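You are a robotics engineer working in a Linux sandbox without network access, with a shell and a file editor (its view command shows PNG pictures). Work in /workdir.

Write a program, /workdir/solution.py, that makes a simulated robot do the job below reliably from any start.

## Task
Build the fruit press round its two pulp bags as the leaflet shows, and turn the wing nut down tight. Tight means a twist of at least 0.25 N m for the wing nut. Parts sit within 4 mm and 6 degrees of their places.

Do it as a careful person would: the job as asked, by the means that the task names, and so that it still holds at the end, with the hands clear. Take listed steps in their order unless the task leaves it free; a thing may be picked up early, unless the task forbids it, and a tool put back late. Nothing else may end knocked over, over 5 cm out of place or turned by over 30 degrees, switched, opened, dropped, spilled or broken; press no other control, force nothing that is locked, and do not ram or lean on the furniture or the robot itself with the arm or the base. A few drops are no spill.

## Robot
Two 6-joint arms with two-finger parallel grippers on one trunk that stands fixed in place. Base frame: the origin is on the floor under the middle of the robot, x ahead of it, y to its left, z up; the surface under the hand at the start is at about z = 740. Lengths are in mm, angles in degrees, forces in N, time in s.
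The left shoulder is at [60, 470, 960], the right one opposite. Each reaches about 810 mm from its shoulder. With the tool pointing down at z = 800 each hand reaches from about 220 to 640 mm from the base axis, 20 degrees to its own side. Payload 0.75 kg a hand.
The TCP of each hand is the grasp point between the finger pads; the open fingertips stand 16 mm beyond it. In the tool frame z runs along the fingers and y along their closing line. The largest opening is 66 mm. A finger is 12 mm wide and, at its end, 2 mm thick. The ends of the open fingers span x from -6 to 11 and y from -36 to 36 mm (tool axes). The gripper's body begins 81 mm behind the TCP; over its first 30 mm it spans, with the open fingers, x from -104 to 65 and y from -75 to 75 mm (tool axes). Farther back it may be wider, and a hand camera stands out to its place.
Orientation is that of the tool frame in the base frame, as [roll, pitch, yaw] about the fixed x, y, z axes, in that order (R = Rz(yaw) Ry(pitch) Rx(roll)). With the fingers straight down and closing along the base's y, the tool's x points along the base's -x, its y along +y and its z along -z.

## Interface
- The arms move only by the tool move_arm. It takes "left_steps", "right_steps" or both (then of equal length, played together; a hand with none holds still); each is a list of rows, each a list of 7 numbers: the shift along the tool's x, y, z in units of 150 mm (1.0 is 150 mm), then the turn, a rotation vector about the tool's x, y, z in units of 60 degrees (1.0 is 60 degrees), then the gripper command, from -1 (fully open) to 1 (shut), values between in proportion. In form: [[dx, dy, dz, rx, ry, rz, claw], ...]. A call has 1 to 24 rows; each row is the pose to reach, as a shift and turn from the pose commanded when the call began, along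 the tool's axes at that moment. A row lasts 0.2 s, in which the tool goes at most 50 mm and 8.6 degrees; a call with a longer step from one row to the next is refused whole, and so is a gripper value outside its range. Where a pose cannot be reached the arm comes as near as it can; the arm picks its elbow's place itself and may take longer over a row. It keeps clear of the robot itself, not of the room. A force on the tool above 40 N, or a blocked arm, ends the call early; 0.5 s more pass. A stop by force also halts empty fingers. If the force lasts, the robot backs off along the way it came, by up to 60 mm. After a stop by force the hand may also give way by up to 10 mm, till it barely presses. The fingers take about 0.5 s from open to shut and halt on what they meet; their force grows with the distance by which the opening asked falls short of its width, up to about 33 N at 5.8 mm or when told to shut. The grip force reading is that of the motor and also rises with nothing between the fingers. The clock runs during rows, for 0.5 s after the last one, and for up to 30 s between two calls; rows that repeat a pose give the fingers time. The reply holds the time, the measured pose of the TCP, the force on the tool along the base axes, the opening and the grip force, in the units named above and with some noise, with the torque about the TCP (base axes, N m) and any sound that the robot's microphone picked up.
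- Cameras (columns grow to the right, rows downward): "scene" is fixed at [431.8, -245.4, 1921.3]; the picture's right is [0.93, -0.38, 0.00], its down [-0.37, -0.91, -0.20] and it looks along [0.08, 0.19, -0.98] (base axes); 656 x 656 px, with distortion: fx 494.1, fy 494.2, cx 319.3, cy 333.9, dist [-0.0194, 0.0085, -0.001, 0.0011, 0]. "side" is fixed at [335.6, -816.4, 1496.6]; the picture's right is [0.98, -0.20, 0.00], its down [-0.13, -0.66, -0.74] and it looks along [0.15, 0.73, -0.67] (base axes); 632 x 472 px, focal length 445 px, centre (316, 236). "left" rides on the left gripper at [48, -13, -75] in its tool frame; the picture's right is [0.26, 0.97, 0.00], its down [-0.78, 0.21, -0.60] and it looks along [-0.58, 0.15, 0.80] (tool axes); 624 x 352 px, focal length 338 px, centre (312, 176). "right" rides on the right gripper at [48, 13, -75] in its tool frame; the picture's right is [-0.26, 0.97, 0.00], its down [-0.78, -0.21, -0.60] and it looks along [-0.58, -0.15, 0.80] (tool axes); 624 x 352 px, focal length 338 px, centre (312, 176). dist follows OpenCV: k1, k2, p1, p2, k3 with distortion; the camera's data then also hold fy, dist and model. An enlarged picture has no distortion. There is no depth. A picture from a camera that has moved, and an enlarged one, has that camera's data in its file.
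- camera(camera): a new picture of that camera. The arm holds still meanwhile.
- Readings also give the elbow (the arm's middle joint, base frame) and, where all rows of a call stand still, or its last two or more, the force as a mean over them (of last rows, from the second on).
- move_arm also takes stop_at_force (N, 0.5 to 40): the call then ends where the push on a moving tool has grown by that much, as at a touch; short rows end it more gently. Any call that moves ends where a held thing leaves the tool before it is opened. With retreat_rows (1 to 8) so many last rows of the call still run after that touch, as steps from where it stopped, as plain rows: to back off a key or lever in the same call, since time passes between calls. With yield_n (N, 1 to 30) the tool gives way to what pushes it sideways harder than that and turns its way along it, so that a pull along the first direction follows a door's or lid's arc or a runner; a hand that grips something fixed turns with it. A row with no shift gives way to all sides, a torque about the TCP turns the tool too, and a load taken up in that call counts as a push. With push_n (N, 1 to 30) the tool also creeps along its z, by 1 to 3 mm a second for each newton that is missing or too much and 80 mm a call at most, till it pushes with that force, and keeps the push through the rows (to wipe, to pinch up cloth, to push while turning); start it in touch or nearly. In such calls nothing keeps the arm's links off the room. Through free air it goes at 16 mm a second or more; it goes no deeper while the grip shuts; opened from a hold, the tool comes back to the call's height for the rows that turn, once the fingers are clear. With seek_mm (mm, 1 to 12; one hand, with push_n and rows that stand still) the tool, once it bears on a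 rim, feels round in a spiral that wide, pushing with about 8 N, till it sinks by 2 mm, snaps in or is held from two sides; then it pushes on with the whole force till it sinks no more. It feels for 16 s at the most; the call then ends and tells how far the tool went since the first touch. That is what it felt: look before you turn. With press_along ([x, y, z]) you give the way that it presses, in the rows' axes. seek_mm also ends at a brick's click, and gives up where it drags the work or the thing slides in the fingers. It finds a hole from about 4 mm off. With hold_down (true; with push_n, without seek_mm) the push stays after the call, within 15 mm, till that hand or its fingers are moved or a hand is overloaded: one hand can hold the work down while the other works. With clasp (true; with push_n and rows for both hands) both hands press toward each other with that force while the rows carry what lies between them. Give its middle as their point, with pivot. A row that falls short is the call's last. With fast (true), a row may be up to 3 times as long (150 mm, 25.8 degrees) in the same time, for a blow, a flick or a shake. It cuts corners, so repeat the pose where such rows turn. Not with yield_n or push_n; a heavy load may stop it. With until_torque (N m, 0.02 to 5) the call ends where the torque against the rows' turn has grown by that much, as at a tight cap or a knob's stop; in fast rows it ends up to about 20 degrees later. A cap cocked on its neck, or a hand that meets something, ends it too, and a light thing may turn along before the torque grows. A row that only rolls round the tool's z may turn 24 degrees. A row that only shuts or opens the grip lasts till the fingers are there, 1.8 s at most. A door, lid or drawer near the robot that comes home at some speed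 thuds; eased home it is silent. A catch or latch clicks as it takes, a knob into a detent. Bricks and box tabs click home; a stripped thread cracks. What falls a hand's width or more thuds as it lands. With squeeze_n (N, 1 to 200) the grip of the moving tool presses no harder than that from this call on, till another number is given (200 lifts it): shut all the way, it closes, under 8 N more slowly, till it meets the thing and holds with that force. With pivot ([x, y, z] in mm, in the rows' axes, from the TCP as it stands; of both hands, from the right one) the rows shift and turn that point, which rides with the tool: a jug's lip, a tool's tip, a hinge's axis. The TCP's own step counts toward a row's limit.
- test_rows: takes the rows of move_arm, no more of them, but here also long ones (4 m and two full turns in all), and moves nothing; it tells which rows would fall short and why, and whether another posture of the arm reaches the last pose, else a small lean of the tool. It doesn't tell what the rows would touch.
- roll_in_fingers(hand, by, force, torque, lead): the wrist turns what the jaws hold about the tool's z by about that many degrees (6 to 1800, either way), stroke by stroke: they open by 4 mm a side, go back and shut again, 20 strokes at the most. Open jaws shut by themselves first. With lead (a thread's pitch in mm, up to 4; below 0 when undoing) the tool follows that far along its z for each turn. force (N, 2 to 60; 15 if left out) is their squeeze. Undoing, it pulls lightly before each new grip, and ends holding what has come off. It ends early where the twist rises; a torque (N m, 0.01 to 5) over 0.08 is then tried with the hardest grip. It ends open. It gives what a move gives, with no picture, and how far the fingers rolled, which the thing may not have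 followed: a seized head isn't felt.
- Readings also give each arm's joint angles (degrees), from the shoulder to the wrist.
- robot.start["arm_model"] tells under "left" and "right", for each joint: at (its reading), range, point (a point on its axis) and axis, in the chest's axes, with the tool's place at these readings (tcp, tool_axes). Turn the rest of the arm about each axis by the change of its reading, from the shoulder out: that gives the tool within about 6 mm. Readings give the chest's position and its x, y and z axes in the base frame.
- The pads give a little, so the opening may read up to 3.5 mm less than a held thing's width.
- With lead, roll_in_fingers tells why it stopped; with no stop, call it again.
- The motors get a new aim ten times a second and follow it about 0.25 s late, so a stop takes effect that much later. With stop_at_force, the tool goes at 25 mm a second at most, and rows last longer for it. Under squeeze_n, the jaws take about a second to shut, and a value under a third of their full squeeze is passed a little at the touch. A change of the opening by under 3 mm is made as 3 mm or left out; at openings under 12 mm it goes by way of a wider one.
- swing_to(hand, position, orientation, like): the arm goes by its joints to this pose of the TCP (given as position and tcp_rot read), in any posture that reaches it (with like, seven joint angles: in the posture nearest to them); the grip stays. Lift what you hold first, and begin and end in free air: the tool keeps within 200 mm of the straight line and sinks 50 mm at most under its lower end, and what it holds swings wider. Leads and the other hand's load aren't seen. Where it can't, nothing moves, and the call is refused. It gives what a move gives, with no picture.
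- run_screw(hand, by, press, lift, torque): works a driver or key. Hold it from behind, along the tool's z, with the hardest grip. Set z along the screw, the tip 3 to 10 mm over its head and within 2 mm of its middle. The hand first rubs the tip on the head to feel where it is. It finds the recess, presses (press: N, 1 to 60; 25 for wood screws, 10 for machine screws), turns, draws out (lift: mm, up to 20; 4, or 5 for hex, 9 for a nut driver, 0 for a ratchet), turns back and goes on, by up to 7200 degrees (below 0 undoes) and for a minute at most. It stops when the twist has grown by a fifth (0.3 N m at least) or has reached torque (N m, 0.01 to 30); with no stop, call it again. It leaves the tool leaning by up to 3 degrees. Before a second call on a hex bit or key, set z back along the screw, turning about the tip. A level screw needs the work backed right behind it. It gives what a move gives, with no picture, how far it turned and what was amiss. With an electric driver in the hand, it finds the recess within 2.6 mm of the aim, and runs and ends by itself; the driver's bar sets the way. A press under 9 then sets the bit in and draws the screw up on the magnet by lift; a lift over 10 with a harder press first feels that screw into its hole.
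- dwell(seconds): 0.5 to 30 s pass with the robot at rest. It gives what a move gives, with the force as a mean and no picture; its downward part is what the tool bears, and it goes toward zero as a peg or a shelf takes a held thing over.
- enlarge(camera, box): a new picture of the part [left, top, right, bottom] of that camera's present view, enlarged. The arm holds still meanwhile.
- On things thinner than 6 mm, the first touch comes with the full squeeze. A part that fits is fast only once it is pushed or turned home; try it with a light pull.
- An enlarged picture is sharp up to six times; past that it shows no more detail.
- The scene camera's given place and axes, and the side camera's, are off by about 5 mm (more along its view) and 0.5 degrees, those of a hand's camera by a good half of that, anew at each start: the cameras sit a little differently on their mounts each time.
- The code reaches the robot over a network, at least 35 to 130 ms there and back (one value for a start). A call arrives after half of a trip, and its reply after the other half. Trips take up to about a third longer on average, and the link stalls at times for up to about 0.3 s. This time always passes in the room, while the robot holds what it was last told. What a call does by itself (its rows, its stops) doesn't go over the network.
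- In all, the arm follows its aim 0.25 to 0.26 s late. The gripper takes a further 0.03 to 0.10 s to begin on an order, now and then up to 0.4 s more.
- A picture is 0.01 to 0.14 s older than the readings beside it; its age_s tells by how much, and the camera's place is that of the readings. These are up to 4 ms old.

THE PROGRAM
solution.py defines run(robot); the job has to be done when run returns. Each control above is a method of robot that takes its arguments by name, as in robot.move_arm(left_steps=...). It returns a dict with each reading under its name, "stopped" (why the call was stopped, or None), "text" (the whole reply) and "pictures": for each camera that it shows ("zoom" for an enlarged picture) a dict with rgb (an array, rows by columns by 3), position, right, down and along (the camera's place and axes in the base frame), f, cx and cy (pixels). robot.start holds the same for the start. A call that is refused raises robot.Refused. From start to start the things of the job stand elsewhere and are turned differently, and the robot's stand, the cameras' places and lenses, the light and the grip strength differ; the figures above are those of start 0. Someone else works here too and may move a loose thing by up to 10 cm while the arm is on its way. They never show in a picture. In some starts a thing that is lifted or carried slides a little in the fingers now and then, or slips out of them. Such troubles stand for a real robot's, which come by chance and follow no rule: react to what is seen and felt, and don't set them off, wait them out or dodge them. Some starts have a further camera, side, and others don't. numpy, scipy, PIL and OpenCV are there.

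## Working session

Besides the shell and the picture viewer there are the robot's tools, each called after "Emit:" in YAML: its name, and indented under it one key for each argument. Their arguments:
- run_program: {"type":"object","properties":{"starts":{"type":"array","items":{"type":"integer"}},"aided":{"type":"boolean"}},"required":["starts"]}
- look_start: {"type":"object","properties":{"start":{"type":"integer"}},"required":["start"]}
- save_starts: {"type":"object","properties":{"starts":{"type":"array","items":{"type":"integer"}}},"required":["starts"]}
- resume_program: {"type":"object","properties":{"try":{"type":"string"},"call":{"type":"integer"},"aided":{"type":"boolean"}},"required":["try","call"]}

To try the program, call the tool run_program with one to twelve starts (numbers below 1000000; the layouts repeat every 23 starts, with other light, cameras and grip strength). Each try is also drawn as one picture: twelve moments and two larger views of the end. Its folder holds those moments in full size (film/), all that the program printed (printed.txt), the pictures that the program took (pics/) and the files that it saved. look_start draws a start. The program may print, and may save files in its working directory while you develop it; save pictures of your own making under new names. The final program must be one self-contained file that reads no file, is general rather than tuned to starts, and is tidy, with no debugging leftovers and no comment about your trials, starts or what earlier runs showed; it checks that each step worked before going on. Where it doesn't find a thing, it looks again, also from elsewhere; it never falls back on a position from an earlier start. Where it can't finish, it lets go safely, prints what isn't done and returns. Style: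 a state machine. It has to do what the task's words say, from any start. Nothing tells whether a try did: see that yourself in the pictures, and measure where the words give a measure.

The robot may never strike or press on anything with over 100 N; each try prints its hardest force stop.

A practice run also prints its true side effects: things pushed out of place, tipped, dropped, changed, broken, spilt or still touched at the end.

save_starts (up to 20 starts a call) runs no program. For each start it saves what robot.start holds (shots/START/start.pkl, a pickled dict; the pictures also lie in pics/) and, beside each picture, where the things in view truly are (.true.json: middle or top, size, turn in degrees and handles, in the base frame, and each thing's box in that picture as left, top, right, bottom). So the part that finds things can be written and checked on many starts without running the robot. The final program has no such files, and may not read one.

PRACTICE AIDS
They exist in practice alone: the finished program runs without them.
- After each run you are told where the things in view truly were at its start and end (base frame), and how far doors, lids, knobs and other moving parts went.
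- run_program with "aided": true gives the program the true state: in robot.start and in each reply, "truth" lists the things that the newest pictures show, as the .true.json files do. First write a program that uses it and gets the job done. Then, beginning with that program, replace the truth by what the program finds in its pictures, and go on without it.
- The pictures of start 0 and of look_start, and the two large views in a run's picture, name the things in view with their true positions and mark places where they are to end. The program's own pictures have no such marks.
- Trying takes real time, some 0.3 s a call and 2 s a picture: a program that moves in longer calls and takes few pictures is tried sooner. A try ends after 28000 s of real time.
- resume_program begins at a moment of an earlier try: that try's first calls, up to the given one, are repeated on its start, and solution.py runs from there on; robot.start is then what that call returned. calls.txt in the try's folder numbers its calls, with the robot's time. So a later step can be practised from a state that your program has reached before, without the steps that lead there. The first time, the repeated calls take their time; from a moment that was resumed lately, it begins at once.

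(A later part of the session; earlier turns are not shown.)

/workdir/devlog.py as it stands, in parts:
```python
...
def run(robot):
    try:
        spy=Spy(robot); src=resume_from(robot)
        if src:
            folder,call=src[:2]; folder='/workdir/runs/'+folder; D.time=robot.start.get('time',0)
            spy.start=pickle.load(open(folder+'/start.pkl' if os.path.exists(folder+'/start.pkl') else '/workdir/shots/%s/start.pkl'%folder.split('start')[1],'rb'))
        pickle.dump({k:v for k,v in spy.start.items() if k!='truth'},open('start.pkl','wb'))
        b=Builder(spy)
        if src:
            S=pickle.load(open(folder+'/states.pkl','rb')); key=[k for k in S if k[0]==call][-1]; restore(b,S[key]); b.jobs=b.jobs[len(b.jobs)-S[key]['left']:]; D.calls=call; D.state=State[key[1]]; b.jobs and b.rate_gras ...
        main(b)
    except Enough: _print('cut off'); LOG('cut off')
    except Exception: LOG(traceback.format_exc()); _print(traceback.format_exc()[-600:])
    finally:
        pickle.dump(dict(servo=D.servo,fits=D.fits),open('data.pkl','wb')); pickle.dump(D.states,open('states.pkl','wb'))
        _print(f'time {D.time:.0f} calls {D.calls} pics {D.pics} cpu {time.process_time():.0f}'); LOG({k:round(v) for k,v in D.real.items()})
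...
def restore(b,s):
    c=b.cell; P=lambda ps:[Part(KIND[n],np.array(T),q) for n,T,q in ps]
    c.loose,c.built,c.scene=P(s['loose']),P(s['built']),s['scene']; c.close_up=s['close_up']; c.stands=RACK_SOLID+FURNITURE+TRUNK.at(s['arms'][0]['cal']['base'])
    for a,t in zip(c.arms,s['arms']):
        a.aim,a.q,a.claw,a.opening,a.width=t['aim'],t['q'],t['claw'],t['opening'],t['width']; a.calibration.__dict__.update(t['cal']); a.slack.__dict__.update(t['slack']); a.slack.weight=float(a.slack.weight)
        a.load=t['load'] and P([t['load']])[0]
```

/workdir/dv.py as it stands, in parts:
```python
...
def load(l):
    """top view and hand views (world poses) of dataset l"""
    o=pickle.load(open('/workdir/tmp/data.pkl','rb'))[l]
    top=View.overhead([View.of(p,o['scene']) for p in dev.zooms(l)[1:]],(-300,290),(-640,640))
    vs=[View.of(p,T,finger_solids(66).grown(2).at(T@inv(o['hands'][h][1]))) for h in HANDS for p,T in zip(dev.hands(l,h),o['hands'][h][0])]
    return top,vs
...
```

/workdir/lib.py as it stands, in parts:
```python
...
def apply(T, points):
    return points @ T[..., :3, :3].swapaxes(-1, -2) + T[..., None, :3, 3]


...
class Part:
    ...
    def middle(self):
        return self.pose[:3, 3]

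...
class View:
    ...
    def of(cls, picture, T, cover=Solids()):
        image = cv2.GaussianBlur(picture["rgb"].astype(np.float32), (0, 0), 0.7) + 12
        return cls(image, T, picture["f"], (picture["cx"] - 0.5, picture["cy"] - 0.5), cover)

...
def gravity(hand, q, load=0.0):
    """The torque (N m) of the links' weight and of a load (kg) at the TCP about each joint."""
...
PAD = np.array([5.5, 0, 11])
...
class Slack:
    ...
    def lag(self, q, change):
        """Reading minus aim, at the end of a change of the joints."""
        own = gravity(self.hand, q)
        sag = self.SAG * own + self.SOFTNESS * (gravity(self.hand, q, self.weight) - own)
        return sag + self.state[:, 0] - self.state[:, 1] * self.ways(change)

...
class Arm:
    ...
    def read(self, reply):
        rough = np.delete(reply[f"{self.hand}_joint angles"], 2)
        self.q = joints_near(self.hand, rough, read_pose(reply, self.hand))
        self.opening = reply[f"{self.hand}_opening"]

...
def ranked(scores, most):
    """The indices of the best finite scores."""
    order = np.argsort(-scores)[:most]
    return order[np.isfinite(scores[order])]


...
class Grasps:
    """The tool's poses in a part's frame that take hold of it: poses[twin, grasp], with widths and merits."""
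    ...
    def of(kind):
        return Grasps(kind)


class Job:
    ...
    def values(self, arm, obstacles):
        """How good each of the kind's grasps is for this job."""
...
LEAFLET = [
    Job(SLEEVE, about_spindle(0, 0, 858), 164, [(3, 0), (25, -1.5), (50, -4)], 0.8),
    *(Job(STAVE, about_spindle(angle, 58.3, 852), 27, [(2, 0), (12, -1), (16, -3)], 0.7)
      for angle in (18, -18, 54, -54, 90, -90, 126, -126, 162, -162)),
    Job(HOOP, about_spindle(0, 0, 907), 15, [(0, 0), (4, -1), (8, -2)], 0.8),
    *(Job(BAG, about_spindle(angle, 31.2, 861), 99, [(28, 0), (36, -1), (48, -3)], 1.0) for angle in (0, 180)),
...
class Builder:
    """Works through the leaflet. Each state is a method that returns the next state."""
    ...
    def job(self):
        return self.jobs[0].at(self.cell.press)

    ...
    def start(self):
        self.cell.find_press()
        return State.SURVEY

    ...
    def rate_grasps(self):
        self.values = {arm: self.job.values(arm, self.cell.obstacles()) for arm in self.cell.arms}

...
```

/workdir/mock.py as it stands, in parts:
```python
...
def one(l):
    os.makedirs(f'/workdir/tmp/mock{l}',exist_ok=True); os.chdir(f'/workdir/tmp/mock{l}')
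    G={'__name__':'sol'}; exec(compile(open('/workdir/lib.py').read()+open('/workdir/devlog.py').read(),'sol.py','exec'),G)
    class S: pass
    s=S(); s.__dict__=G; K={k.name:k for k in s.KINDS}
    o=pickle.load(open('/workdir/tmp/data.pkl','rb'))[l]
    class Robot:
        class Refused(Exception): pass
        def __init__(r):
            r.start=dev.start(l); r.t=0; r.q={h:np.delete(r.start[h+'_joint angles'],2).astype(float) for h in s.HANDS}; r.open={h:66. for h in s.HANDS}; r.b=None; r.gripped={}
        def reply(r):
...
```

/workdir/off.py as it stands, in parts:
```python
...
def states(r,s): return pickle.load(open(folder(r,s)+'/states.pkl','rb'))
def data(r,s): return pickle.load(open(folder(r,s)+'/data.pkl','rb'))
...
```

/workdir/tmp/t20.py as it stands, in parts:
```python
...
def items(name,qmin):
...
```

```bash
cd /workdir; for s in 25 29; do echo == $s; grep -h "STEP\|TWIST\|STOPPED\|NUT \|PRESS MOVED" runs/019_start$s/log.txt | sed -E 's/ u[0-9]+ +/ /; s/\[ +/[/g; s/ +/ /g' | awk '/STEP/{printf "%s/%s/%s ", $4,$6,$11; next} /NUT /{ if ($NF>2) next} {print substr($0,1,210)}'; done
```

```text
== 25
269s c182 NUT asked 190 went 181 z 977.46 yaw -111 gap 1.11
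269s c182 TWIST right dir [-0.6 0. -0.8] x [0.8 -0. -0.6] q [38. 36. 59. 25. 50. -37.] angle 40.0
282s c192 NUT asked 0 went -0 z 977.20 yaw -111 gap 0.85
0.0/0.0/0.15 0.0/0.0/0.09 1.5/1.7/0.14 3.0/2.8/0.17 4.5/4.4/0.14 6.0/6.0/0.14 7.5/7.7/0.08 9.0/8.8/0.03 10.5/10.7/0.09 12.0/11.9/0.01 13.5/13.7/0.09 15.0/14.6/0.03 16.5/15.7/0.07 18.0/17.9/0.06 19.5/19.1/0.07 21.0/20.7/0.06 22.5/22.3/0.02 24.0/23.7/0.06 25.5/25.0/0.05 27.0/26.6/0.05 312s c223 NUT asked 27 went 26 z 977.02 yaw -137 gap 0.67
312s c223 TWISTED hand 27 nut 26 resisted False
312s c223 TWIST right dir [-1. -0.2 -0.2] x [0.2 0. -1. ] q [40. 28. 98. -29. -30. 27.] angle 73.8676807815119
320s c232 NUT asked 0 went 0 z 977.27 yaw -137 gap 0.92
336s c241 NUT asked 74 went 72 z 977.08 yaw 150 gap 0.73
336s c241 TWISTED hand 74 nut 72 resisted False
336s c241 TWIST left dir [-1. -0. -0.2] x [0.2 0. -1. ] q [55. 35. 86. 52. -32. -45.] angle 73.8676807815119
362s c255 NUT asked 0 went -0 z 976.62 yaw 150 gap 0.27
380s c267 NUT asked 74 went 73 z 976.35 yaw 77 gap -0.00
380s c267 TWISTED hand 74 nut 73 resisted False
380s c267 TWIST right dir [1. 0.2 0. ] x [0. -0. -1.] q [27. 44. 77. -72. -67. 57.] angle 100.0
406s c281 NUT asked 0 went 0 z 976.43 yaw 77 gap 0.08
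419s c285 STOPPED move_arm stopped in row 4 (right hand): the torque grew by the amount asked; the commanded pose is now the measured one [([0.0, -0.03, 0.08], [1.9, -0.8, -0.3]), ([0.19, -0.06, 0.02], [-2.0, -
421s c289 NUT asked 51 went 17 z 976.36 yaw 60 gap 0.01
421s c289 TWISTED hand 51 nut 17 resisted True
421s c289 TWIST right dir [1. 0. 0.] x [0. -0. -1.] q [37. 33. 98. -30. -48. 25.] angle 73.8676807815119
428s c295 NUT asked 0 went -0 z 976.39 yaw 60 gap 0.04
434s c300 STOPPED move_arm stopped in row 3 (right hand): the torque grew by the amount asked; the commanded pose is now the measured one [([-0.03, 0.01, 0.04], [-2.5, 0.5, 0.0]), ([0.03, 0.11, 0.0], [0.2, 1.9,
437s c304 NUT asked 2 went 0 z 976.36 yaw 60 gap 0.01
437s c304 TWISTED hand 2 nut 0 resisted True
437s c304 TWIST right dir [1. 0. 0.] x [0. -0. -1.] q [37. 33. 98. -30. -47. 25.] angle 40.0
442s c310 NUT asked 0 went -0 z 976.36 yaw 60 gap 0.01
0.0/0.0/0.07 0.0/-0.1/-0.28 1.5/1.2/0.63 3.0/2.7/0.55 4.5/4.0/0.60 6.0/5.5/0.66 7.5/7.0/0.57 9.0/8.8/0.59 10.5/10.2/0.54 12.0/11.7/0.53 13.5/13.0/0.44 15.0/14.4/0.51 16.5/16.0/0.43 18.0/17.2/0.41 19.5/18.9/0.21 21.0/20.2/0.26 22.5/21.6/0.24 24.0/23.6/0.63 25.5/24.7/0.94 27.0/26.7/1.20 468s c335 PRESS MOVED to [0.1 -2.3 -1.1]
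468s c336 NUT asked 27 went 1 z 976.64 yaw 58 gap 0.29
468s c336 TWISTED hand 27 nut 1 resisted False
468s c336 TWIST right dir [1. 0. 0.] x [0. -0. -1.] q [38. 33. 99. -27. -47. 23.] angle 40.0
474s c341 PRESS MOVED to [0.1 -2.2 -1.9]
474s c343 NUT asked 0 went -1 z 976.40 yaw 58 gap 0.05
0.0/0.0/-0.09 0.0/0.0/-0.15 1.5/1.3/0.75 3.0/2.8/0.62 4.5/4.3/0.63 6.0/5.7/0.62 7.5/7.1/0.63 9.0/8.9/0.60 10.5/10.3/0.55 12.0/11.6/0.51 13.5/12.9/0.51 15.0/14.6/0.49 16.5/16.0/0.43 18.0/17.3/0.30 19.5/19.0/0.51 21.0/20.4/0.24 22.5/21.9/0.27 24.0/23.4/0.29 25.5/25.1/0.89 27.0/26.2/1.24 499s c368 PRESS MOVED to [1.4 -4.5 -3. ]
499s c369 NUT asked 26 went 1 z 976.71 yaw 56 gap 0.36
499s c369 TWISTED hand 26 nut 1 resisted False
== 29
691s c521 NUT asked 187 went 181 z 978.46 yaw -114 gap 1.40
691s c521 TWIST right dir [-1. 0. 0.] x [-0. 0. -1.] q [34. 34. 95. -42. -49. 36.] angle 73.8676807815119
702s c529 NUT asked 0 went -0 z 978.27 yaw -114 gap 1.21
717s c537 NUT asked 74 went 74 z 978.09 yaw 172 gap 1.03
717s c537 TWISTED hand 74 nut 74 resisted False
717s c537 TWIST left dir [-1. -0.2 0. ] x [-0. 0. -1.] q [65. 55. 55. 82. -73. -70.] angle 100.0
744s c550 NUT asked 0 went -0 z 977.98 yaw 172 gap 0.92
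762s c559 NUT asked 100 went 89 z 977.57 yaw 83 gap 0.51
762s c559 TWISTED hand 100 nut 89 resisted False
762s c559 TWIST right dir [1. -0. 0.] x [0. -0. -1.] q [28. 41. 82. -66. -62. 54.] angle 100.0
789s c573 NUT asked 0 went -0 z 977.44 yaw 83 gap 0.38
807s c582 NUT asked 100 went 100 z 977.12 yaw -17 gap 0.06
807s c582 TWISTED hand 100 nut 100 resisted False
807s c582 TWIST left dir [1. 0.2 0. ] x [0. -0. -1.] q [63. 48. 68. 74. -65. -61.] angle 100.0
834s c596 NUT asked 0 went 0 z 976.92 yaw -17 gap -0.14
853s c605 NUT asked 100 went 90 z 976.67 yaw -107 gap -0.39
853s c605 TWISTED hand 100 nut 90 resisted False
853s c605 TWIST right dir [-1. -0.2 0. ] x [-0. 0. -1.] q [28. 42. 80. -69. -64. 56.] angle 100.0
880s c619 NUT asked 0 went 0 z 976.50 yaw -107 gap -0.56
897s c623 STOPPED move_arm stopped in row 20 (right hand): the torque grew by the amount asked; the commanded pose is now the measured one [([0.06, -0.02, 0.1], [-3.0, 0.3, 0.0]), ([0.0, 0.08, 0.05], [-0.5, 0.9
900s c627 NUT asked 84 went 70 z 976.22 yaw -177 gap -0.84
900s c627 TWISTED hand 84 nut 70 resisted True
900s c627 TWIST left dir [-1. -0. 0.] x [-0. 0. -1.] q [65. 53. 57. 81. -72. -68.] angle 100.0
926s c641 NUT asked 0 went 0 z 976.27 yaw -177 gap -0.79
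930s c644 STOPPED move_arm stopped in row 3 (left hand): the torque grew by the amount asked; the commanded pose is now the measured one [([0.0, 0.01, -0.5], [-2.9, 10.0, -0.4]), ([-0.13, 0.03, -0.04], [0.5, -0
934s c648 NUT asked 2 went 2 z 976.42 yaw -179 gap -0.64
934s c648 TWISTED hand 2 nut 2 resisted True
934s c648 TWIST left dir [-1. -0. -0.2] x [0.2 0. -1. ] q [64. 50. 58. 92. -66. -76.] angle 40.0
939s c655 NUT asked 0 went 0 z 976.22 yaw -179 gap -0.84
0.0/0.0/-0.04 0.0/0.0/0.06 1.5/1.6/0.73 3.0/2.9/0.80 4.5/4.2/0.71 6.0/5.9/0.67 7.5/7.2/0.69 9.0/8.6/0.74 10.5/10.2/0.71 12.0/11.8/0.67 13.5/13.4/0.66 15.0/14.8/0.62 16.5/16.6/0.51 18.0/18.4/0.68 19.5/19.7/0.80 21.0/21.3/0.72 22.5/22.9/0.76 24.0/24.6/0.75 25.5/26.0/0.38 27.0/27.6/0.72 968s c682 PRESS MOVED to [-10.3 -5.4 -7.7]
968s c683 NUT asked 28 went 2 z 976.24 yaw 172 gap -0.82
968s c683 TWISTED hand 28 nut 2 resisted False
968s c683 TWIST left dir [-1. -0. -0.2] x [0.2 0. -1. ] q [63. 43. 70. 84. -57. -69.] angle 40.0
975s c690 NUT asked 0 went 0 z 976.06 yaw 172 gap -1.00
0.0/-0.0/-0.25 0.0/-0.0/-0.16 1.5/1.4/0.62 3.0/2.6/0.69 4.5/4.5/0.77 6.0/5.8/0.73 7.5/7.2/0.76 9.0/8.8/0.62 10.5/10.3/0.70 12.0/12.1/0.64 13.5/13.8/0.84 15.0/15.3/0.76 16.5/16.8/0.74 18.0/18.2/0.81 19.5/20.0/0.78 21.0/21.7/0.87 22.5/22.8/0.82 24.0/24.5/0.74 25.5/26.0/0.86 27.0/27.4/0.50 1003s c716 PRESS MOVED to [-20. -9.2 -15. ]
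1003s c718 NUT asked 27 went 2 z 976.18 yaw 162 gap -0.88
1003s c718 TWISTED hand 27 nut 2 resisted False
```

View /workdir/runs/019_start34/film.png

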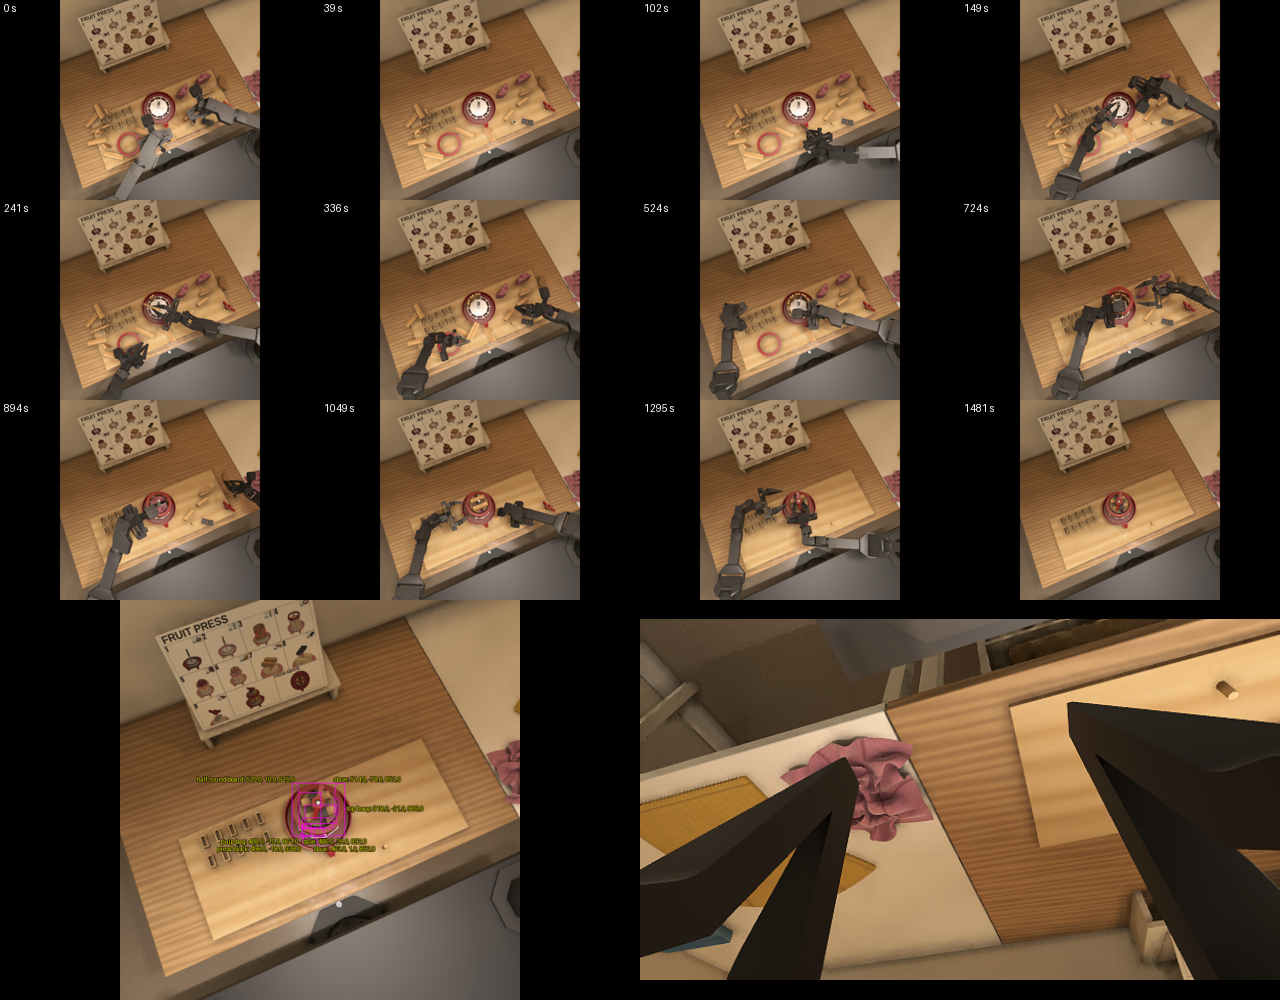

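```bash
cd /workdir; cat > st <<'EOF'
#!/bin/bash
# st run start [from to]: states and troubles only
./lg $1 $2 ${3:-0} ${4:-99999} | grep -E "^[0-9]+s c[0-9]+ (PICK|NUDGE|HAND_OVER|PUT|LAY_DOWN|PRINT|SURVEY|STOPPED|REFUSED|CRANK |TWIST )" | sed -E 's/ (stave|bag|hoop|board|block|plate|nut|sleeve) (take|put|pass take|nudge)//; s/ way\[[^]]*\]//; s/ in\[\[.*score/ score/; s/; the commanded.*//; s/move_arm stopped in //' | cut -c1-${W:-150}
EOF
chmod +x st; W=400 ./lg 19 49 > /dev/null; W=175 ./st 19 49 | sed -n 1,70p
```

```text
7s c3 SURVEY sleeve 
68s c56 PICK sleeve[-165 -155 793] right w19 pad[0 0 31] dir[-0.0,0.0,-1.0] q[54 36 81 0 63 -92] then left score 9.2 skew 0
93s c68 HAND_OVER sleeve[-132 -74 920] left w19 pad[0 -0 -31] dir[0.33,-0.89,-0.33] q[46 29 115 140 40 18] then None score 1.9 skew 0
102s c75 PRINT HAND_OVER: the left arm did not get where it was sent
103s c78 HAND_OVER sleeve[-132 -74 920] left w19 pad[0 -0 -31] dir[0.32,-0.89,-0.33] q[46 29 115 139 40 19] then None score 1.9 skew 0
126s c99 PUT [0 0 858] drop 3 q[55 25 96 57 -53 -48] score 1.8
163s c127 PICK stave[39 184 782] left w30 pad[3 0 -53] dir[-0.07,-0.34,-0.94] q[9 50 65 19 68 72] then None score 21.6 skew 0
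182s c140 PUT [55 18 852] drop 2 q[54 49 60 -78 68 101] score 3.5
215s c165 PICK stave[3 384 812] left w10 pad[0 0 52] dir[0.62,0.45,-0.64] q[17 19 119 -84 39 118] then right score 11.8 skew 0
229s c176 HAND_OVER stave[-182 -74 1000] right w10 pad[0 -0 -52] dir[-0.52,0.79,0.32] q[36 52 68 107 96 127] then None score 4.5 skew 0
250s c193 PUT [55 -18 852] drop 2 q[37 55 52 81 34 91] score 4.3
277s c221 PICK stave[-58 458 753] left w30 pad[0 0 52] dir[-0.03,-0.3,-0.95] q[-9 33 104 -160 -49 63] then left score 5.9 skew 0
296s c236 LAY_DOWN stave 
299s c237 REFUSED swing_to it found no way there; nothing moved
310s c243 SURVEY stave 
343s c267 PICK stave[80 393 757] left w30 pad[0 0 -42] dir[0.35,0.0,-0.94] q[1 48 74 -3 38 -3] then left score 6.0 skew 0
360s c280 LAY_DOWN stave 
371s c285 SURVEY stave 
395s c308 PICK stave[-35 151 757] left w30 pad[3 -0 24] dir[-0.01,-0.34,-0.94] q[25 41 88 24 47 -84] then left score 10.5 skew 0
410s c319 LAY_DOWN stave 
418s c324 SURVEY stave 
443s c347 PICK stave[-35 150 757] left w30 pad[3 -0 24] dir[0.01,-0.35,-0.94] q[26 41 89 24 45 -85] then left score 10.5 skew 0
457s c358 LAY_DOWN stave 
465s c363 SURVEY stave 
490s c386 PICK stave[-35 150 757] left w30 pad[3 -0 24] dir[0.0,-0.34,-0.94] q[26 41 89 24 46 -84] then left score 10.5 skew 0
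503s c397 LAY_DOWN stave 
512s c403 SURVEY stave 
537s c426 PICK stave[-34 149 757] left w30 pad[3 -0 24] dir[0.01,-0.35,-0.94] q[26 41 89 24 46 -84] then left score 10.5 skew 0
551s c437 LAY_DOWN stave 
558s c442 SURVEY stave 
583s c465 PICK stave[-35 149 757] left w30 pad[3 -0 24] dir[-0.0,-0.34,-0.94] q[25 41 90 24 45 94] then left score 10.5 skew 0
600s c478 LAY_DOWN stave 
610s c485 SURVEY stave 
634s c508 PICK stave[-34 148 757] left w30 pad[3 -0 24] dir[0.05,-0.18,-0.98] q[29 41 87 8 46 111] then left score 10.5 skew 0
648s c519 LAY_DOWN stave 
657s c524 SURVEY stave 
681s c547 PICK stave[-35 149 757] left w30 pad[3 -0 24] dir[0.0,-0.34,-0.94] q[25 41 90 24 45 95] then left score 10.5 skew 0
695s c558 LAY_DOWN stave 
709s c565 SURVEY stave 
735s c588 PICK stave[170 248 752] left w30 pad[0 0 42] dir[0.41,0.06,-0.91] q[18 53 66 -19 41 34] then left score 6.0 skew 0
750s c599 LAY_DOWN stave 
752s c600 REFUSED swing_to it found no way there; nothing moved
763s c606 SURVEY stave 
792s c631 PICK stave[-188 81 757] left w30 pad[0 0 -42] dir[0.02,0.02,-1.0] q[51 27 114 -5 40 6] then left score 5.5 skew 0
806s c642 LAY_DOWN stave 
819s c649 SURVEY stave 
846s c672 PICK stave[58 379 775] left w30 pad[0 0 -52] dir[0.11,-0.44,-0.89] q[-13 44 84 31 58 -91] then left score 6.0 skew 0
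862s c683 LAY_DOWN stave 
871s c689 STOPPED row 1 (left hand): the force on the tool passed its limit at 40 N (the readings are from after the stop)
877s c692 PRINT Not done: fit the stave,fit the stave,fit the stave,fit the stave,fit the stave,fit the stave,fit the stave,fit the stave,fit the hoop,fit the bag,fit the bag,
```

```bash
cd /workdir; cat > rs.py <<'EOF'
"""load a state of a run: b=state(run,start,call)"""
import sys,os,pickle,time,numpy as np,warnings; warnings.simplefilter('ignore')
os.makedirs('/workdir/tmp/rs',exist_ok=True); os.chdir('/workdir/tmp/rs')
exec(compile(open('/workdir/lib.py').read()+open('/workdir/devlog.py').read(),'sol.py','exec'),globals())
print=_print
def state(run,start,call,name=None):
    f=f'/workdir/runs/{run:03d}_start{start}'
    class R:
        class Refused(Exception): pass
    r=R(); r.start=pickle.load(open(f+'/start.pkl','rb')); b=Builder(r); S=pickle.load(open(f+'/states.pkl','rb'))
    key=[k for k in S if k[0]<=call and name in (None,k[1])][-1]; restore(b,S[key]); b.jobs=list(LEAFLET[len(LEAFLET)-S[key]['left']:]); b.key=key
    return b
def show(b):
    g=Grasps.of(b.job.kind); b.rate_grasps()
    for a,v in b.values.items():
        print(a.hand,np.isfinite(v).sum(),'of',len(v),' | '.join(f'{v[i]:.1f} w{g.widths[i]:.0f} pad{apply(g.poses[0,i],PAD[None])[0].round()} dir{g.poses[0,i,:3,2].round(1)} x{g.poses[0,i,:3,0].round(1)}'.replace(' -0.',' 0').replace('. ',' ').replace('  ',' ') for i in ranked(v,60)[::12]))
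EOF
cat > tmp/d1.py <<'EOF'
import sys; sys.path.insert(0,'/workdir')
from rs import *
b=state(19,49,308,'CHOOSE'); print(b.key,b.job.goals[0,:3,3]); show(b)
c=b.cell; print([ (p.kind.name,p.middle.round()) for p in c.loose if np.hypot(*p.middle[:2])<230]); print([a.shoulder for a in c.arms])
for l in LEAFLET[3:11]:
    b.jobs=[l]; b.rate_grasps(); print(l.goals[0,:3,3],[(int(np.isfinite(v).sum()),round(v.max(),1)) for v in b.values.values()])
EOF
./py tmp/d1.py; W=200 ./lg 19 49 64 80;  W=200 ./lg 19 49 683 700
```

```text
(308, 'CHOOSE') [ 34.3  47.2 852. ]
left 199 of 893 4.8 w10 pad[ 0 0 52.] dir[ 0 03 09] x[ 0  0.9 03] | 4.0 w10 pad[ 0 8 42.] dir[ 0 05 09] x[ 0  0.9 05] | 3.8 w10 pad[ 0 0 42.] dir[ 0 03 09] x[ 0  0.9 03] | 3.3 w10 pad[ 0 1 28.] dir[ 0 05 09] x[ 0  0.9 05] | 3.0 w10 pad[ 0 8 42.] dir[ 0 06 08] x[ 0  0.8 06]
right 8 of 893 -4.8 w30 pad[-3 0 55.] dir[1 0 0.] x[ 0 0 -1.]
[('stave', array([-78., 193., 757.])), ('stave', array([-35., 151., 757.])), ('stave', array([-186.,   19.,  757.])), ('stave', array([-188.,   81.,  757.])), ('board', array([ -23., -181.,  764.]))]
[array([-463.7,  392.3,  961.9]), array([-458.9, -550.8,  962.4])]
[ 34.3  47.2 852. ] [(199, np.float64(4.8)), (8, np.float64(-4.8))]
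[ 34.3 -47.2 852. ] [(20, np.float64(-1.6)), (356, np.float64(4.7))]
[  0.   58.3 852. ] [(716, np.float64(4.8)), (0, np.float64(-inf))]
[  0.  -58.3 852. ] [(416, np.float64(4.8)), (474, np.float64(4.8))]
[-34.3  47.2 852. ] [(698, np.float64(4.8)), (270, np.float64(4.7))]
[-34.3 -47.2 852. ] [(403, np.float64(4.8)), (135, np.float64(4.8))]
[-55.4  18.  852. ] [(706, np.float64(4.8)), (368, np.float64(4.8))]
[-55.4 -18.  852. ] [(701, np.float64(4.8)), (378, np.float64(4.8))]
89s c64 glide r 2mm miss [-0.1 0.6 1.1] F [-4 -4 1] open 29.0
91s c65 jaws r 0 -> 18.2 force 32.5
93s c66 glide r 75mm miss [1.1 0.7 5.2] F [1 1 -5] open 18.2
93s c68 fit3 look_in_hand sleeve q0.88 views [27,28] d [1.9 1.6 1 -0.2 0.5 0.3] at [-161.9 -156.1 872.6]
93s c68 CARRY sleeve 
93s c68 HAND_OVER sleeve pass take sleeve[-132 -74 920] left w19 pad[0 -0 -31] dir[0.33,-0.89,-0.33] q[46 29 115 140 40 18] way[-20 51 44] then None score 1.9 skew 0
95s c69 swing r [50 36 57 16 73 -79] 1 err [-0.2 -0.1 -0.1 0.1 0 0 ]
96s c70 glide r 1mm miss [1.9 -0.4 1.1] F [0 0 2] open 18.2
96s c72 fit4 look_in_hand sleeve q1.02 views [29,30] d [0 0.1 -0.1 0.1 -0.2 0.2] at [-130.1 -72.7 921.7]
97s c73 jaws l 29 -> 29.0 force 0.0
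102s c75 PRINT HAND_OVER: the left arm did not get where it was sent
102s c75 RECOVER sleeve 
103s c78 fit5 look_in_hand sleeve q1.00 views [31,32] d [0 0 -0.1 0 -0 0.1] at [-130.5 -73 920.3]
103s c78 CARRY sleeve 
103s c78 HAND_OVER sleeve pass take sleeve[-132 -74 920] left w19 pad[0 -0 -31] dir[0.32,-0.89,-0.33] q[46 29 115 139 40 19] way[-20 51 44] then None score 1.9 skew 0
104s c79 swing r [50 36 57 16 73 -79] 1 err [-0.3 -0.1 -0 0.2 0.1 -0.1]
105s c80 glide r 1mm miss [1.9 -1.1 0.4] F [-3 -3 -2] open 18.2
862s c683 fit67 look_in_hand stave q0.69 views [275,276] d [0.8 -0.8 0.4 -1.8 3.2 0.9] at [58.5 377.3 845.8]
862s c683 LAY_DOWN stave 
864s c684 swing l [-7 33 83 12 62 -75] 1 err [0.3 -0.1 0.1 0 -0.1 0.1]
866s c685 glide l 68mm miss [0.2 -1.7 2.3] F [1 -1 5] open 28.8
867s c686 glide l* 9mm miss [1.2 -1.3 5.2] F [-9 -1 10] open 28.8
868s c687 glide l* 2mm miss [3 -0.6 9.7] F [-4 -0 16] open 28.8
870s c688 glide l* 2mm miss [5.3 -0.5 12.7] F [-9 -0 18] open 28.9
871s c689 STOPPED move_arm stopped in row 1 (left hand): the force on the tool passed its limit at 40 N (the readings are from after the stop); the commanded pose is now the measured one [([0.07,-0.09
872s c690 jaws l 35 -> 34.4 force 0.0
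874s c691 glide l 77mm miss [3.1 0.2 7.6] F [2 -1 -4] open 34.3
874s c691 FINISH stave 
877s c692 swing l [0 -60 122 0 112 0] 1 err [-0.3 -1.1 0.2 -0.1 -0.3 -0.3]
877s c692 PRINT Not done: fit the stave,fit the stave,fit the stave,fit the stave,fit the stave,fit the stave,fit the stave,fit the stave,fit the hoop,fit the bag,fit the bag,fit the board,fit the boa
877s c692 {'move_arm': 1167,'enlarge': 227,'camera': 149,'dwell': 3,'swing_to': 13}
```

```bash
cd /workdir; sed -n 74,83p runs/019_start49/calls.txt | cut -c1-200; W=200 ./lg 19 49 81 84; grep -c "REFUSED" runs/019_*/log.txt | tr '\n' ' '; grep -h -B1 -A2 "REFUSED" runs/019_*/log.txt | cut -c1-160 | head -24; grep -h "  swing " runs/019_*/log.txt | sed 's/.*err \[//; s/\]//' | awk '{m=0; for(i=1;i<=NF;i++){v=$i<0?-$i:$i; if(v>m)m=v}; h[int(m/2)*2]++} END{for(k in h) print k,h[k]}' | sort -n | tr '\n' ';'
```

```text
74 98.4 s move_arm
75 101.8 s move_arm
76 102.9 s dwell
77 103.0 s camera
78 103.1 s enlarge
79 104.3 s move_arm
80 105.3 s move_arm
81 105.4 s camera
82 105.5 s enlarge
83 107.8 s move_arm
105s c82 fit6 look_in_hand sleeve q1.00 views [33,34] d [-0.1 -0 0.2 -0.1 0.1 0.1] at [-130.1 -73 920.9]
105s c82 jaws l 29 -> 29.0 force 0.0
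109s c84 swing_to [33 8 0 138 125 14 21] [32.5,8.9,0.0,137.5,123.9,14.0,21.6]
runs/019_start24/log.txt:3 runs/019_start25/log.txt:0 runs/019_start29/log.txt:2 runs/019_start30/log.txt:0 runs/019_start34/log.txt:2 runs/019_start35/log.txt:3 runs/019_start37/log.txt:1 runs/019_start38/log.txt:3 runs/019_start39/log.txt:0 runs/019_start46/log.txt:1 runs/019_start49/log.txt:2 runs/019_start50/log.txt:2 120s c85 u24 PUT sleeve put [  0.   0. 858.] drop 3 q[ 30.  34.  78. -67. -44.  60.] in[[0.0, 0.0, 35.0], [0.0, 0.0, 70.0]] back[-26.  65.   0.] score 1.8
123s c86 u24 REFUSED swing_to it found no way there; nothing moved
127s c88 u24   swing l [ 30  30  71 -78 -41  76] 1 err [-0.2  0.1 -0.7 -0.7 -0.6  1.1]
129s c89 u24   jaws r 66 -> 66.0 force 0.1
--
231s c175 u32   swing r [  0 -60 122   0 112   0] 1 err [ 4.1 -0.2  0.5 -0.2 -0.2  3.7]
234s c176 u32 REFUSED swing_to it found no way there; nothing moved
238s c178 u32   swing l [ 48  42  57  94 -30 -86] 2 err [ 0.  -0.6  0.9 -1.  -0.   1. ]
238s c178 u32   jaws r 66 -> 66.0 force 0.1
--
509s c413 u49 PUT stave put [  0. -58. 852.] drop 2 q[ 56.  52.  64.  83. -54. 115.] in[[-32.0, 10.0, 10.0], [-64.0, 21.0, 20.0]] back[ 0.  0. 70.] score 4.8
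512s c414 u49 REFUSED swing_to it found no way there; nothing moved
518s c416 u49   swing r [ 63  47  70  86 -60 116] 4 err [ 0.1 -0.4  0.8 -0.1 -0.   0.7]
519s c417 u50   jaws l 66 -> 66.0 force 0.1
--
330s c250 u39   swing l [  0 -60 122   0 112   0] 2 err [ 3.6 -0.4 -0.  -1.1 -0.1  3.4]
332s c251 u39 REFUSED swing_to it found no way there; nothing moved
336s c253 u39   swing r [ 56  26  77 154 -63  71] 1 err [ 0.2  0.  -0.1  0.2 -0.2 -0.4]
337s c254 u39   jaws l 66 -> 65.5 force 0.1
--
489s c384 u49   swing l [  0 -60 122   0 112   0] 1 err [-1.  -0.6  0.   0.1 -0.1 -0.9]
492s c385 u49 REFUSED swing_to it found no way there; nothing moved
496s c387 u49   swing r [ 62  37  52 147 -75  71] 2 err [ 0.3  0.4 -0.5 -0.1 -0.1 -0. ]
497s c388 u49   jaws l 66 -> 66.0 force 0.1
0 991;2 45;4 24;6 23;8 15;10 7;12 1;
```

```bash
cd /workdir; for s in 24 38; do c=$(grep -m1 "did not get hold of the stave" runs/019_start$s/log.txt | awk '{print substr($2,2)}'); W=190 ./lg 19 $s $((c-17)) $((c+4)) | grep -v "pan q\|cam "; echo; done
```

```text
345s c272 jaws l 0 -> 28.9 force 30.3
347s c273 glide l 71mm miss [-0.1 -0.9 0.7] F [2 0 -5] open 28.9
347s c275 fit39 look_in_hand stave q0.73 views [100,101] d [-1.4 -0.7 -0.1 -0.8 -0.9 0.9] at [66.6 352 874.3]
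347s c275 CARRY stave 
347s c275 HAND_OVER stave pass take stave[-240 -39 920] right w10 pad[0 0 -52] dir[0.12,0.91,-0.4] q[51 12 127 122 37 127] way[15 -63 27] then None score 4.4 skew 0
350s c276 swing l [45 35 75 41 65 61] 1 err [0.3 -0.7 -0.2 -0.2 0.4 0.3]
352s c277 glide l 6mm miss [-0.8 2.3 3.4] F [0 0 2] open 28.9
352s c279 fit40 look_in_hand stave q0.84 views [102,103] d [-0.2 0 -0.2 -1.4 0.3 -0.2] at [-240.5 -36.7 923.5]
353s c280 jaws r 20 -> 20.4 force 0.1
358s c281 swing r [41 3 133 107 42 136] 2 err [0.2 0.8 0.3 1.1 -0.7 -1.2]
358s c282 glide r 13mm miss [-1.2 0.7 -0.2] F [1 0 -6] open 20.4
358s c283 fit41 close_in stave q0.79 views [104] d [1.3 0.4 -1.6 -3.5 -0.9 2.4] at [-239.2 -36.3 921.9]
360s c284 glide r 35mm miss [-0.5 -1.8 -6.5] F [-4 -4 2] open 20.4
360s c285 fit42 close_in stave q0.84 views [104,105] d [0.7 1.1 -1.9 -4.3 -2.2 0.4] at [-239.8 -35.7 921.6]
362s c286 glide r 28mm miss [13.4 -11.1 -3.8] F [-3 -12 3] open 20.1
363s c287 glide r 4mm miss [12.7 -7.4 -1.4] F [-1 -12 4] open 20.1
364s c288 glide r 3mm miss [10.3 -5.6 0.2] F [3 -9 1] open 20.1
366s c289 jaws r 0 -> 0.0 force 21.8
366s c289 PRINT HAND_OVER: the right hand did not get hold of the stave
366s c289 RECOVER stave 
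369s c291 glide r 66mm miss [-6.6 4 0.9] F [4 5 -3] open 0.0
369s c293 fit43 look_in_hand stave q0.84 views [106,107] d [1.4 -0.8 -0.7 -4.7 0.7 -0.9] at [-241 -32.9 917 ]
369s c293 CARRY stave 
369s c293 HAND_OVER stave pass take stave[-240 -39 920] right w10 pad[0 0 -52] dir[0.15,0.9,-0.4] q[52 11 128 126 35 126] way[13 -64 27] then None score 4.4 skew 0

343s c304 fit47 look_in_hand stave q0.77 views [117,118] d [-0.2 -0.1 -0.8 1.6 -0.8 0.8] at [-5.6 510.4 817.3]
343s c304 CARRY stave 
343s c304 HAND_OVER stave pass take stave[-152 19 920] right w10 pad[0 0 52] dir[0.83,0.25,-0.49] q[70 20 105 95 -47 -10] way[-66 1 22] then None score 4.7 skew 0
347s c305 swing l [41 28 98 78 47 99] 1 err [0.4 -0.6 0.3 -0.4 -0.2 0.1]
348s c306 glide l 5mm miss [-0.7 1.8 -0.2] F [-5 4 0] open 28.9
348s c308 fit48 look_in_hand stave q0.74 views [119,120] d [0.5 -0.4 -0.9 -4.2 0.8 -1.8] at [-152.3 20.9 920.5]
349s c309 jaws r 20 -> 19.9 force 0.0
350s c310 swing_to [60 5 0 99 125 -14 -87] [60.0,6.8,0.0,99.4,125.5,-14.0,-88.0]
354s c312 swing r [79 15 108 101 -55 -11] 2 err [0.1 1.1 0.4 0 -0.2 -0 ]
356s c313 glide r 6mm miss [0.6 -3 -6.6] F [0 0 -4] open 19.9
356s c314 fit49 close_in stave q0.70 views [121] d [-0.5 -0.8 -0.8 0.2 -0.4 0.1] at [-152.8 20.1 919.7]
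357s c315 glide r 35mm miss [-0.1 -1.8 -7.3] F [-2 -6 1] open 19.9
357s c316 fit50 close_in stave q0.72 views [121,122] d [-0.6 -1 -1 -0.1 -0.2 0.1] at [-152.9 20 919.5]
359s c317 glide r 28mm miss [-9 7 -3.2] F [-6 -6 3] open 19.8
360s c318 glide r 2mm miss [-8.5 6.1 -2 ] F [-1 5 -3] open 19.9
361s c319 glide r 2mm miss [-7.7 5.1 -0.2] F [-3 5 -3] open 19.8
362s c320 jaws r 0 -> 0.0 force 24.4
362s c320 PRINT HAND_OVER: the right hand did not get hold of the stave
362s c320 RECOVER stave 
365s c322 glide r 65mm miss [4.9 -3.8 -1.4] F [2 8 -2] open 0.0
365s c324 fit51 look_in_hand stave q0.74 views [123,124] d [0.5 -0.2 -1.2 -0.9 -2.7 -1.2] at [-149.4 20.4 920.5]
365s c324 CARRY stave 
365s c324 HAND_OVER stave pass take stave[-202 19 920] right w10 pad[-0 0 52] dir[-0.42,0.86,-0.29] q[43 25 110 87 65 146] way[49 -48 15] then None score 4.7 skew 0
```

```bash
cd /workdir; cat > tmp/d2.py <<'EOF'
import sys,glob,pickle; sys.path.insert(0,'/workdir')
from lib import *
np.set_printoptions(precision=2,suppress=True,linewidth=200)
R=[]
for f in sorted(glob.glob('runs/019_*/data.pkl')):
    prev={}
    for i,e in enumerate(pickle.load(open(f,'rb'))['servo']):
        e['run']=f[14:16]; e['prev']=prev.get(e['hand']); prev[e['hand']]=e
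        if e['op']=='glide' and e['free'] and e['legs']==1: R.append(e)
pickle.dump(R,open('tmp/servo19.pkl','wb'))
for j in (1,2):
  print('joint',j+1)
  ch=np.array([(e['want']-e['q0'])[j] for e in R]); err=np.array([(e['q']-e['want'])[j] for e in R]); q2=np.array([e['q'][1] for e in R]); lag=np.array([(e['q']-e['aim'])[j] for e in R])
  g=np.array([gravity(e['hand'],e['q'])[j] for e in R]); w=np.array([e['weight'] for e in R])
  bins=[-99,-8,-3,-1,-.4,-.14,0,.14,.4,1,3,8,99]
  for a,b in zip(bins,bins[1:]):
    m=(ch>a)&(ch<=b)&(w<.06); lo=m&(q2<22); hi=m&(q2>=22)
    print(f'{a:5} n{m.sum():4} err mean {err[m].mean():.2f} sd {err[m].std():.2f} >0.45: {(abs(err[m])>.45).mean():.2f} | low q2 n{lo.sum()} err {err[lo].mean():.2f} sd {err[lo].std():.2f} lag {lag[lo].mean():.2f} g {g[lo].mean():.1f} | high err {err[hi].mean():.2f} sd {err[hi].std():.2f} lag {lag[hi].mean():.2f} g {g[hi].mean():.1f}')
EOF
./py tmp/d2.py 2>/dev/null
```

```text
joint 2
  -99 n  32 err mean 0.05 sd 0.21 >0.45: 0.03 | low q2 n1 err 0.19 sd 0.00 lag 0.16 g 7.9 | high err 0.05 sd 0.21 lag 0.35 g 8.6
   -8 n  16 err mean 0.12 sd 1.02 >0.45: 0.38 | low q2 n0 err nan sd nan lag nan g nan | high err 0.12 sd 1.02 lag 2.15 g 8.8
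   -3 n  40 err mean 0.07 sd 0.34 >0.45: 0.17 | low q2 n12 err -0.04 sd 0.25 lag 1.56 g 5.7 | high err 0.12 sd 0.36 lag 1.92 g 8.4
   -1 n 130 err mean 0.12 sd 0.31 >0.45: 0.21 | low q2 n30 err -0.08 sd 0.31 lag 1.52 g 6.5 | high err 0.19 sd 0.29 lag 2.07 g 8.7
 -0.4 n 185 err mean -0.03 sd 0.26 >0.45: 0.08 | low q2 n31 err -0.25 sd 0.24 lag 1.42 g 6.4 | high err 0.02 sd 0.23 lag 2.02 g 8.9
-0.14 n 240 err mean 0.02 sd 0.11 >0.45: 0.01 | low q2 n38 err -0.00 sd 0.13 lag 1.14 g 6.5 | high err 0.02 sd 0.11 lag 1.55 g 9.2
    0 n 225 err mean -0.02 sd 0.07 >0.45: 0.00 | low q2 n24 err 0.00 sd 0.09 lag 0.49 g 6.5 | high err -0.02 sd 0.07 lag 0.71 g 9.1
 0.14 n 236 err mean 0.02 sd 0.20 >0.45: 0.02 | low q2 n41 err 0.12 sd 0.16 lag -0.02 g 6.6 | high err -0.00 sd 0.20 lag 0.17 g 9.1
  0.4 n 240 err mean -0.07 sd 0.29 >0.45: 0.16 | low q2 n88 err 0.02 sd 0.33 lag -0.21 g 6.2 | high err -0.12 sd 0.26 lag 0.10 g 9.3
    1 n 180 err mean -0.03 sd 0.35 >0.45: 0.14 | low q2 n68 err -0.08 sd 0.34 lag -0.43 g 6.1 | high err -0.00 sd 0.35 lag 0.13 g 8.8
    3 n 258 err mean 0.06 sd 0.29 >0.45: 0.10 | low q2 n37 err 0.30 sd 0.31 lag 0.09 g 5.9 | high err 0.02 sd 0.27 lag 0.20 g 8.7
    8 n   8 err mean 0.10 sd 0.25 >0.45: 0.12 | low q2 n2 err 0.26 sd 0.26 lag -0.02 g 4.5 | high err 0.05 sd 0.23 lag 0.19 g 8.3
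joint 3
  -99 n  25 err mean 0.04 sd 0.29 >0.45: 0.08 | low q2 n0 err nan sd nan lag nan g nan | high err 0.04 sd 0.29 lag 0.93 g 4.0
   -8 n 110 err mean 0.02 sd 0.32 >0.45: 0.15 | low q2 n25 err 0.05 sd 0.30 lag 0.87 g 3.3 | high err 0.02 sd 0.33 lag 0.77 g 3.4
   -3 n 118 err mean 0.17 sd 0.45 >0.45: 0.24 | low q2 n20 err 0.07 sd 0.28 lag 0.73 g 3.4 | high err 0.19 sd 0.47 lag 0.96 g 3.8
   -1 n 218 err mean 0.09 sd 0.31 >0.45: 0.16 | low q2 n33 err 0.16 sd 0.24 lag 0.86 g 3.7 | high err 0.07 sd 0.32 lag 0.87 g 3.9
 -0.4 n 227 err mean -0.02 sd 0.30 >0.45: 0.07 | low q2 n37 err 0.01 sd 0.21 lag 0.83 g 3.9 | high err -0.03 sd 0.31 lag 0.79 g 4.0
-0.14 n 186 err mean -0.03 sd 0.26 >0.45: 0.04 | low q2 n46 err 0.02 sd 0.09 lag 0.49 g 3.7 | high err -0.04 sd 0.30 lag 0.40 g 3.9
    0 n 201 err mean -0.03 sd 0.17 >0.45: 0.02 | low q2 n46 err -0.07 sd 0.13 lag 0.17 g 3.8 | high err -0.02 sd 0.18 lag 0.23 g 3.9
 0.14 n 211 err mean -0.02 sd 0.22 >0.45: 0.05 | low q2 n54 err 0.02 sd 0.21 lag -0.00 g 4.0 | high err -0.04 sd 0.22 lag -0.09 g 3.9
  0.4 n 256 err mean -0.08 sd 0.34 >0.45: 0.16 | low q2 n88 err -0.09 sd 0.27 lag -0.17 g 3.9 | high err -0.08 sd 0.37 lag -0.21 g 3.9
    1 n 161 err mean -0.11 sd 0.39 >0.45: 0.22 | low q2 n19 err -0.23 sd 0.41 lag -0.33 g 3.5 | high err -0.09 sd 0.38 lag -0.21 g 3.8
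    3 n  40 err mean -0.16 sd 0.59 >0.45: 0.40 | low q2 n3 err -0.08 sd 0.16 lag -0.23 g 3.8 | high err -0.17 sd 0.61 lag -0.33 g 3.9
    8 n  37 err mean -0.02 sd 0.27 >0.45: 0.14 | low q2 n1 err 0.05 sd 0.00 lag 1.19 g 4.5 | high err -0.03 sd 0.28 lag 0.67 g 4.4
```

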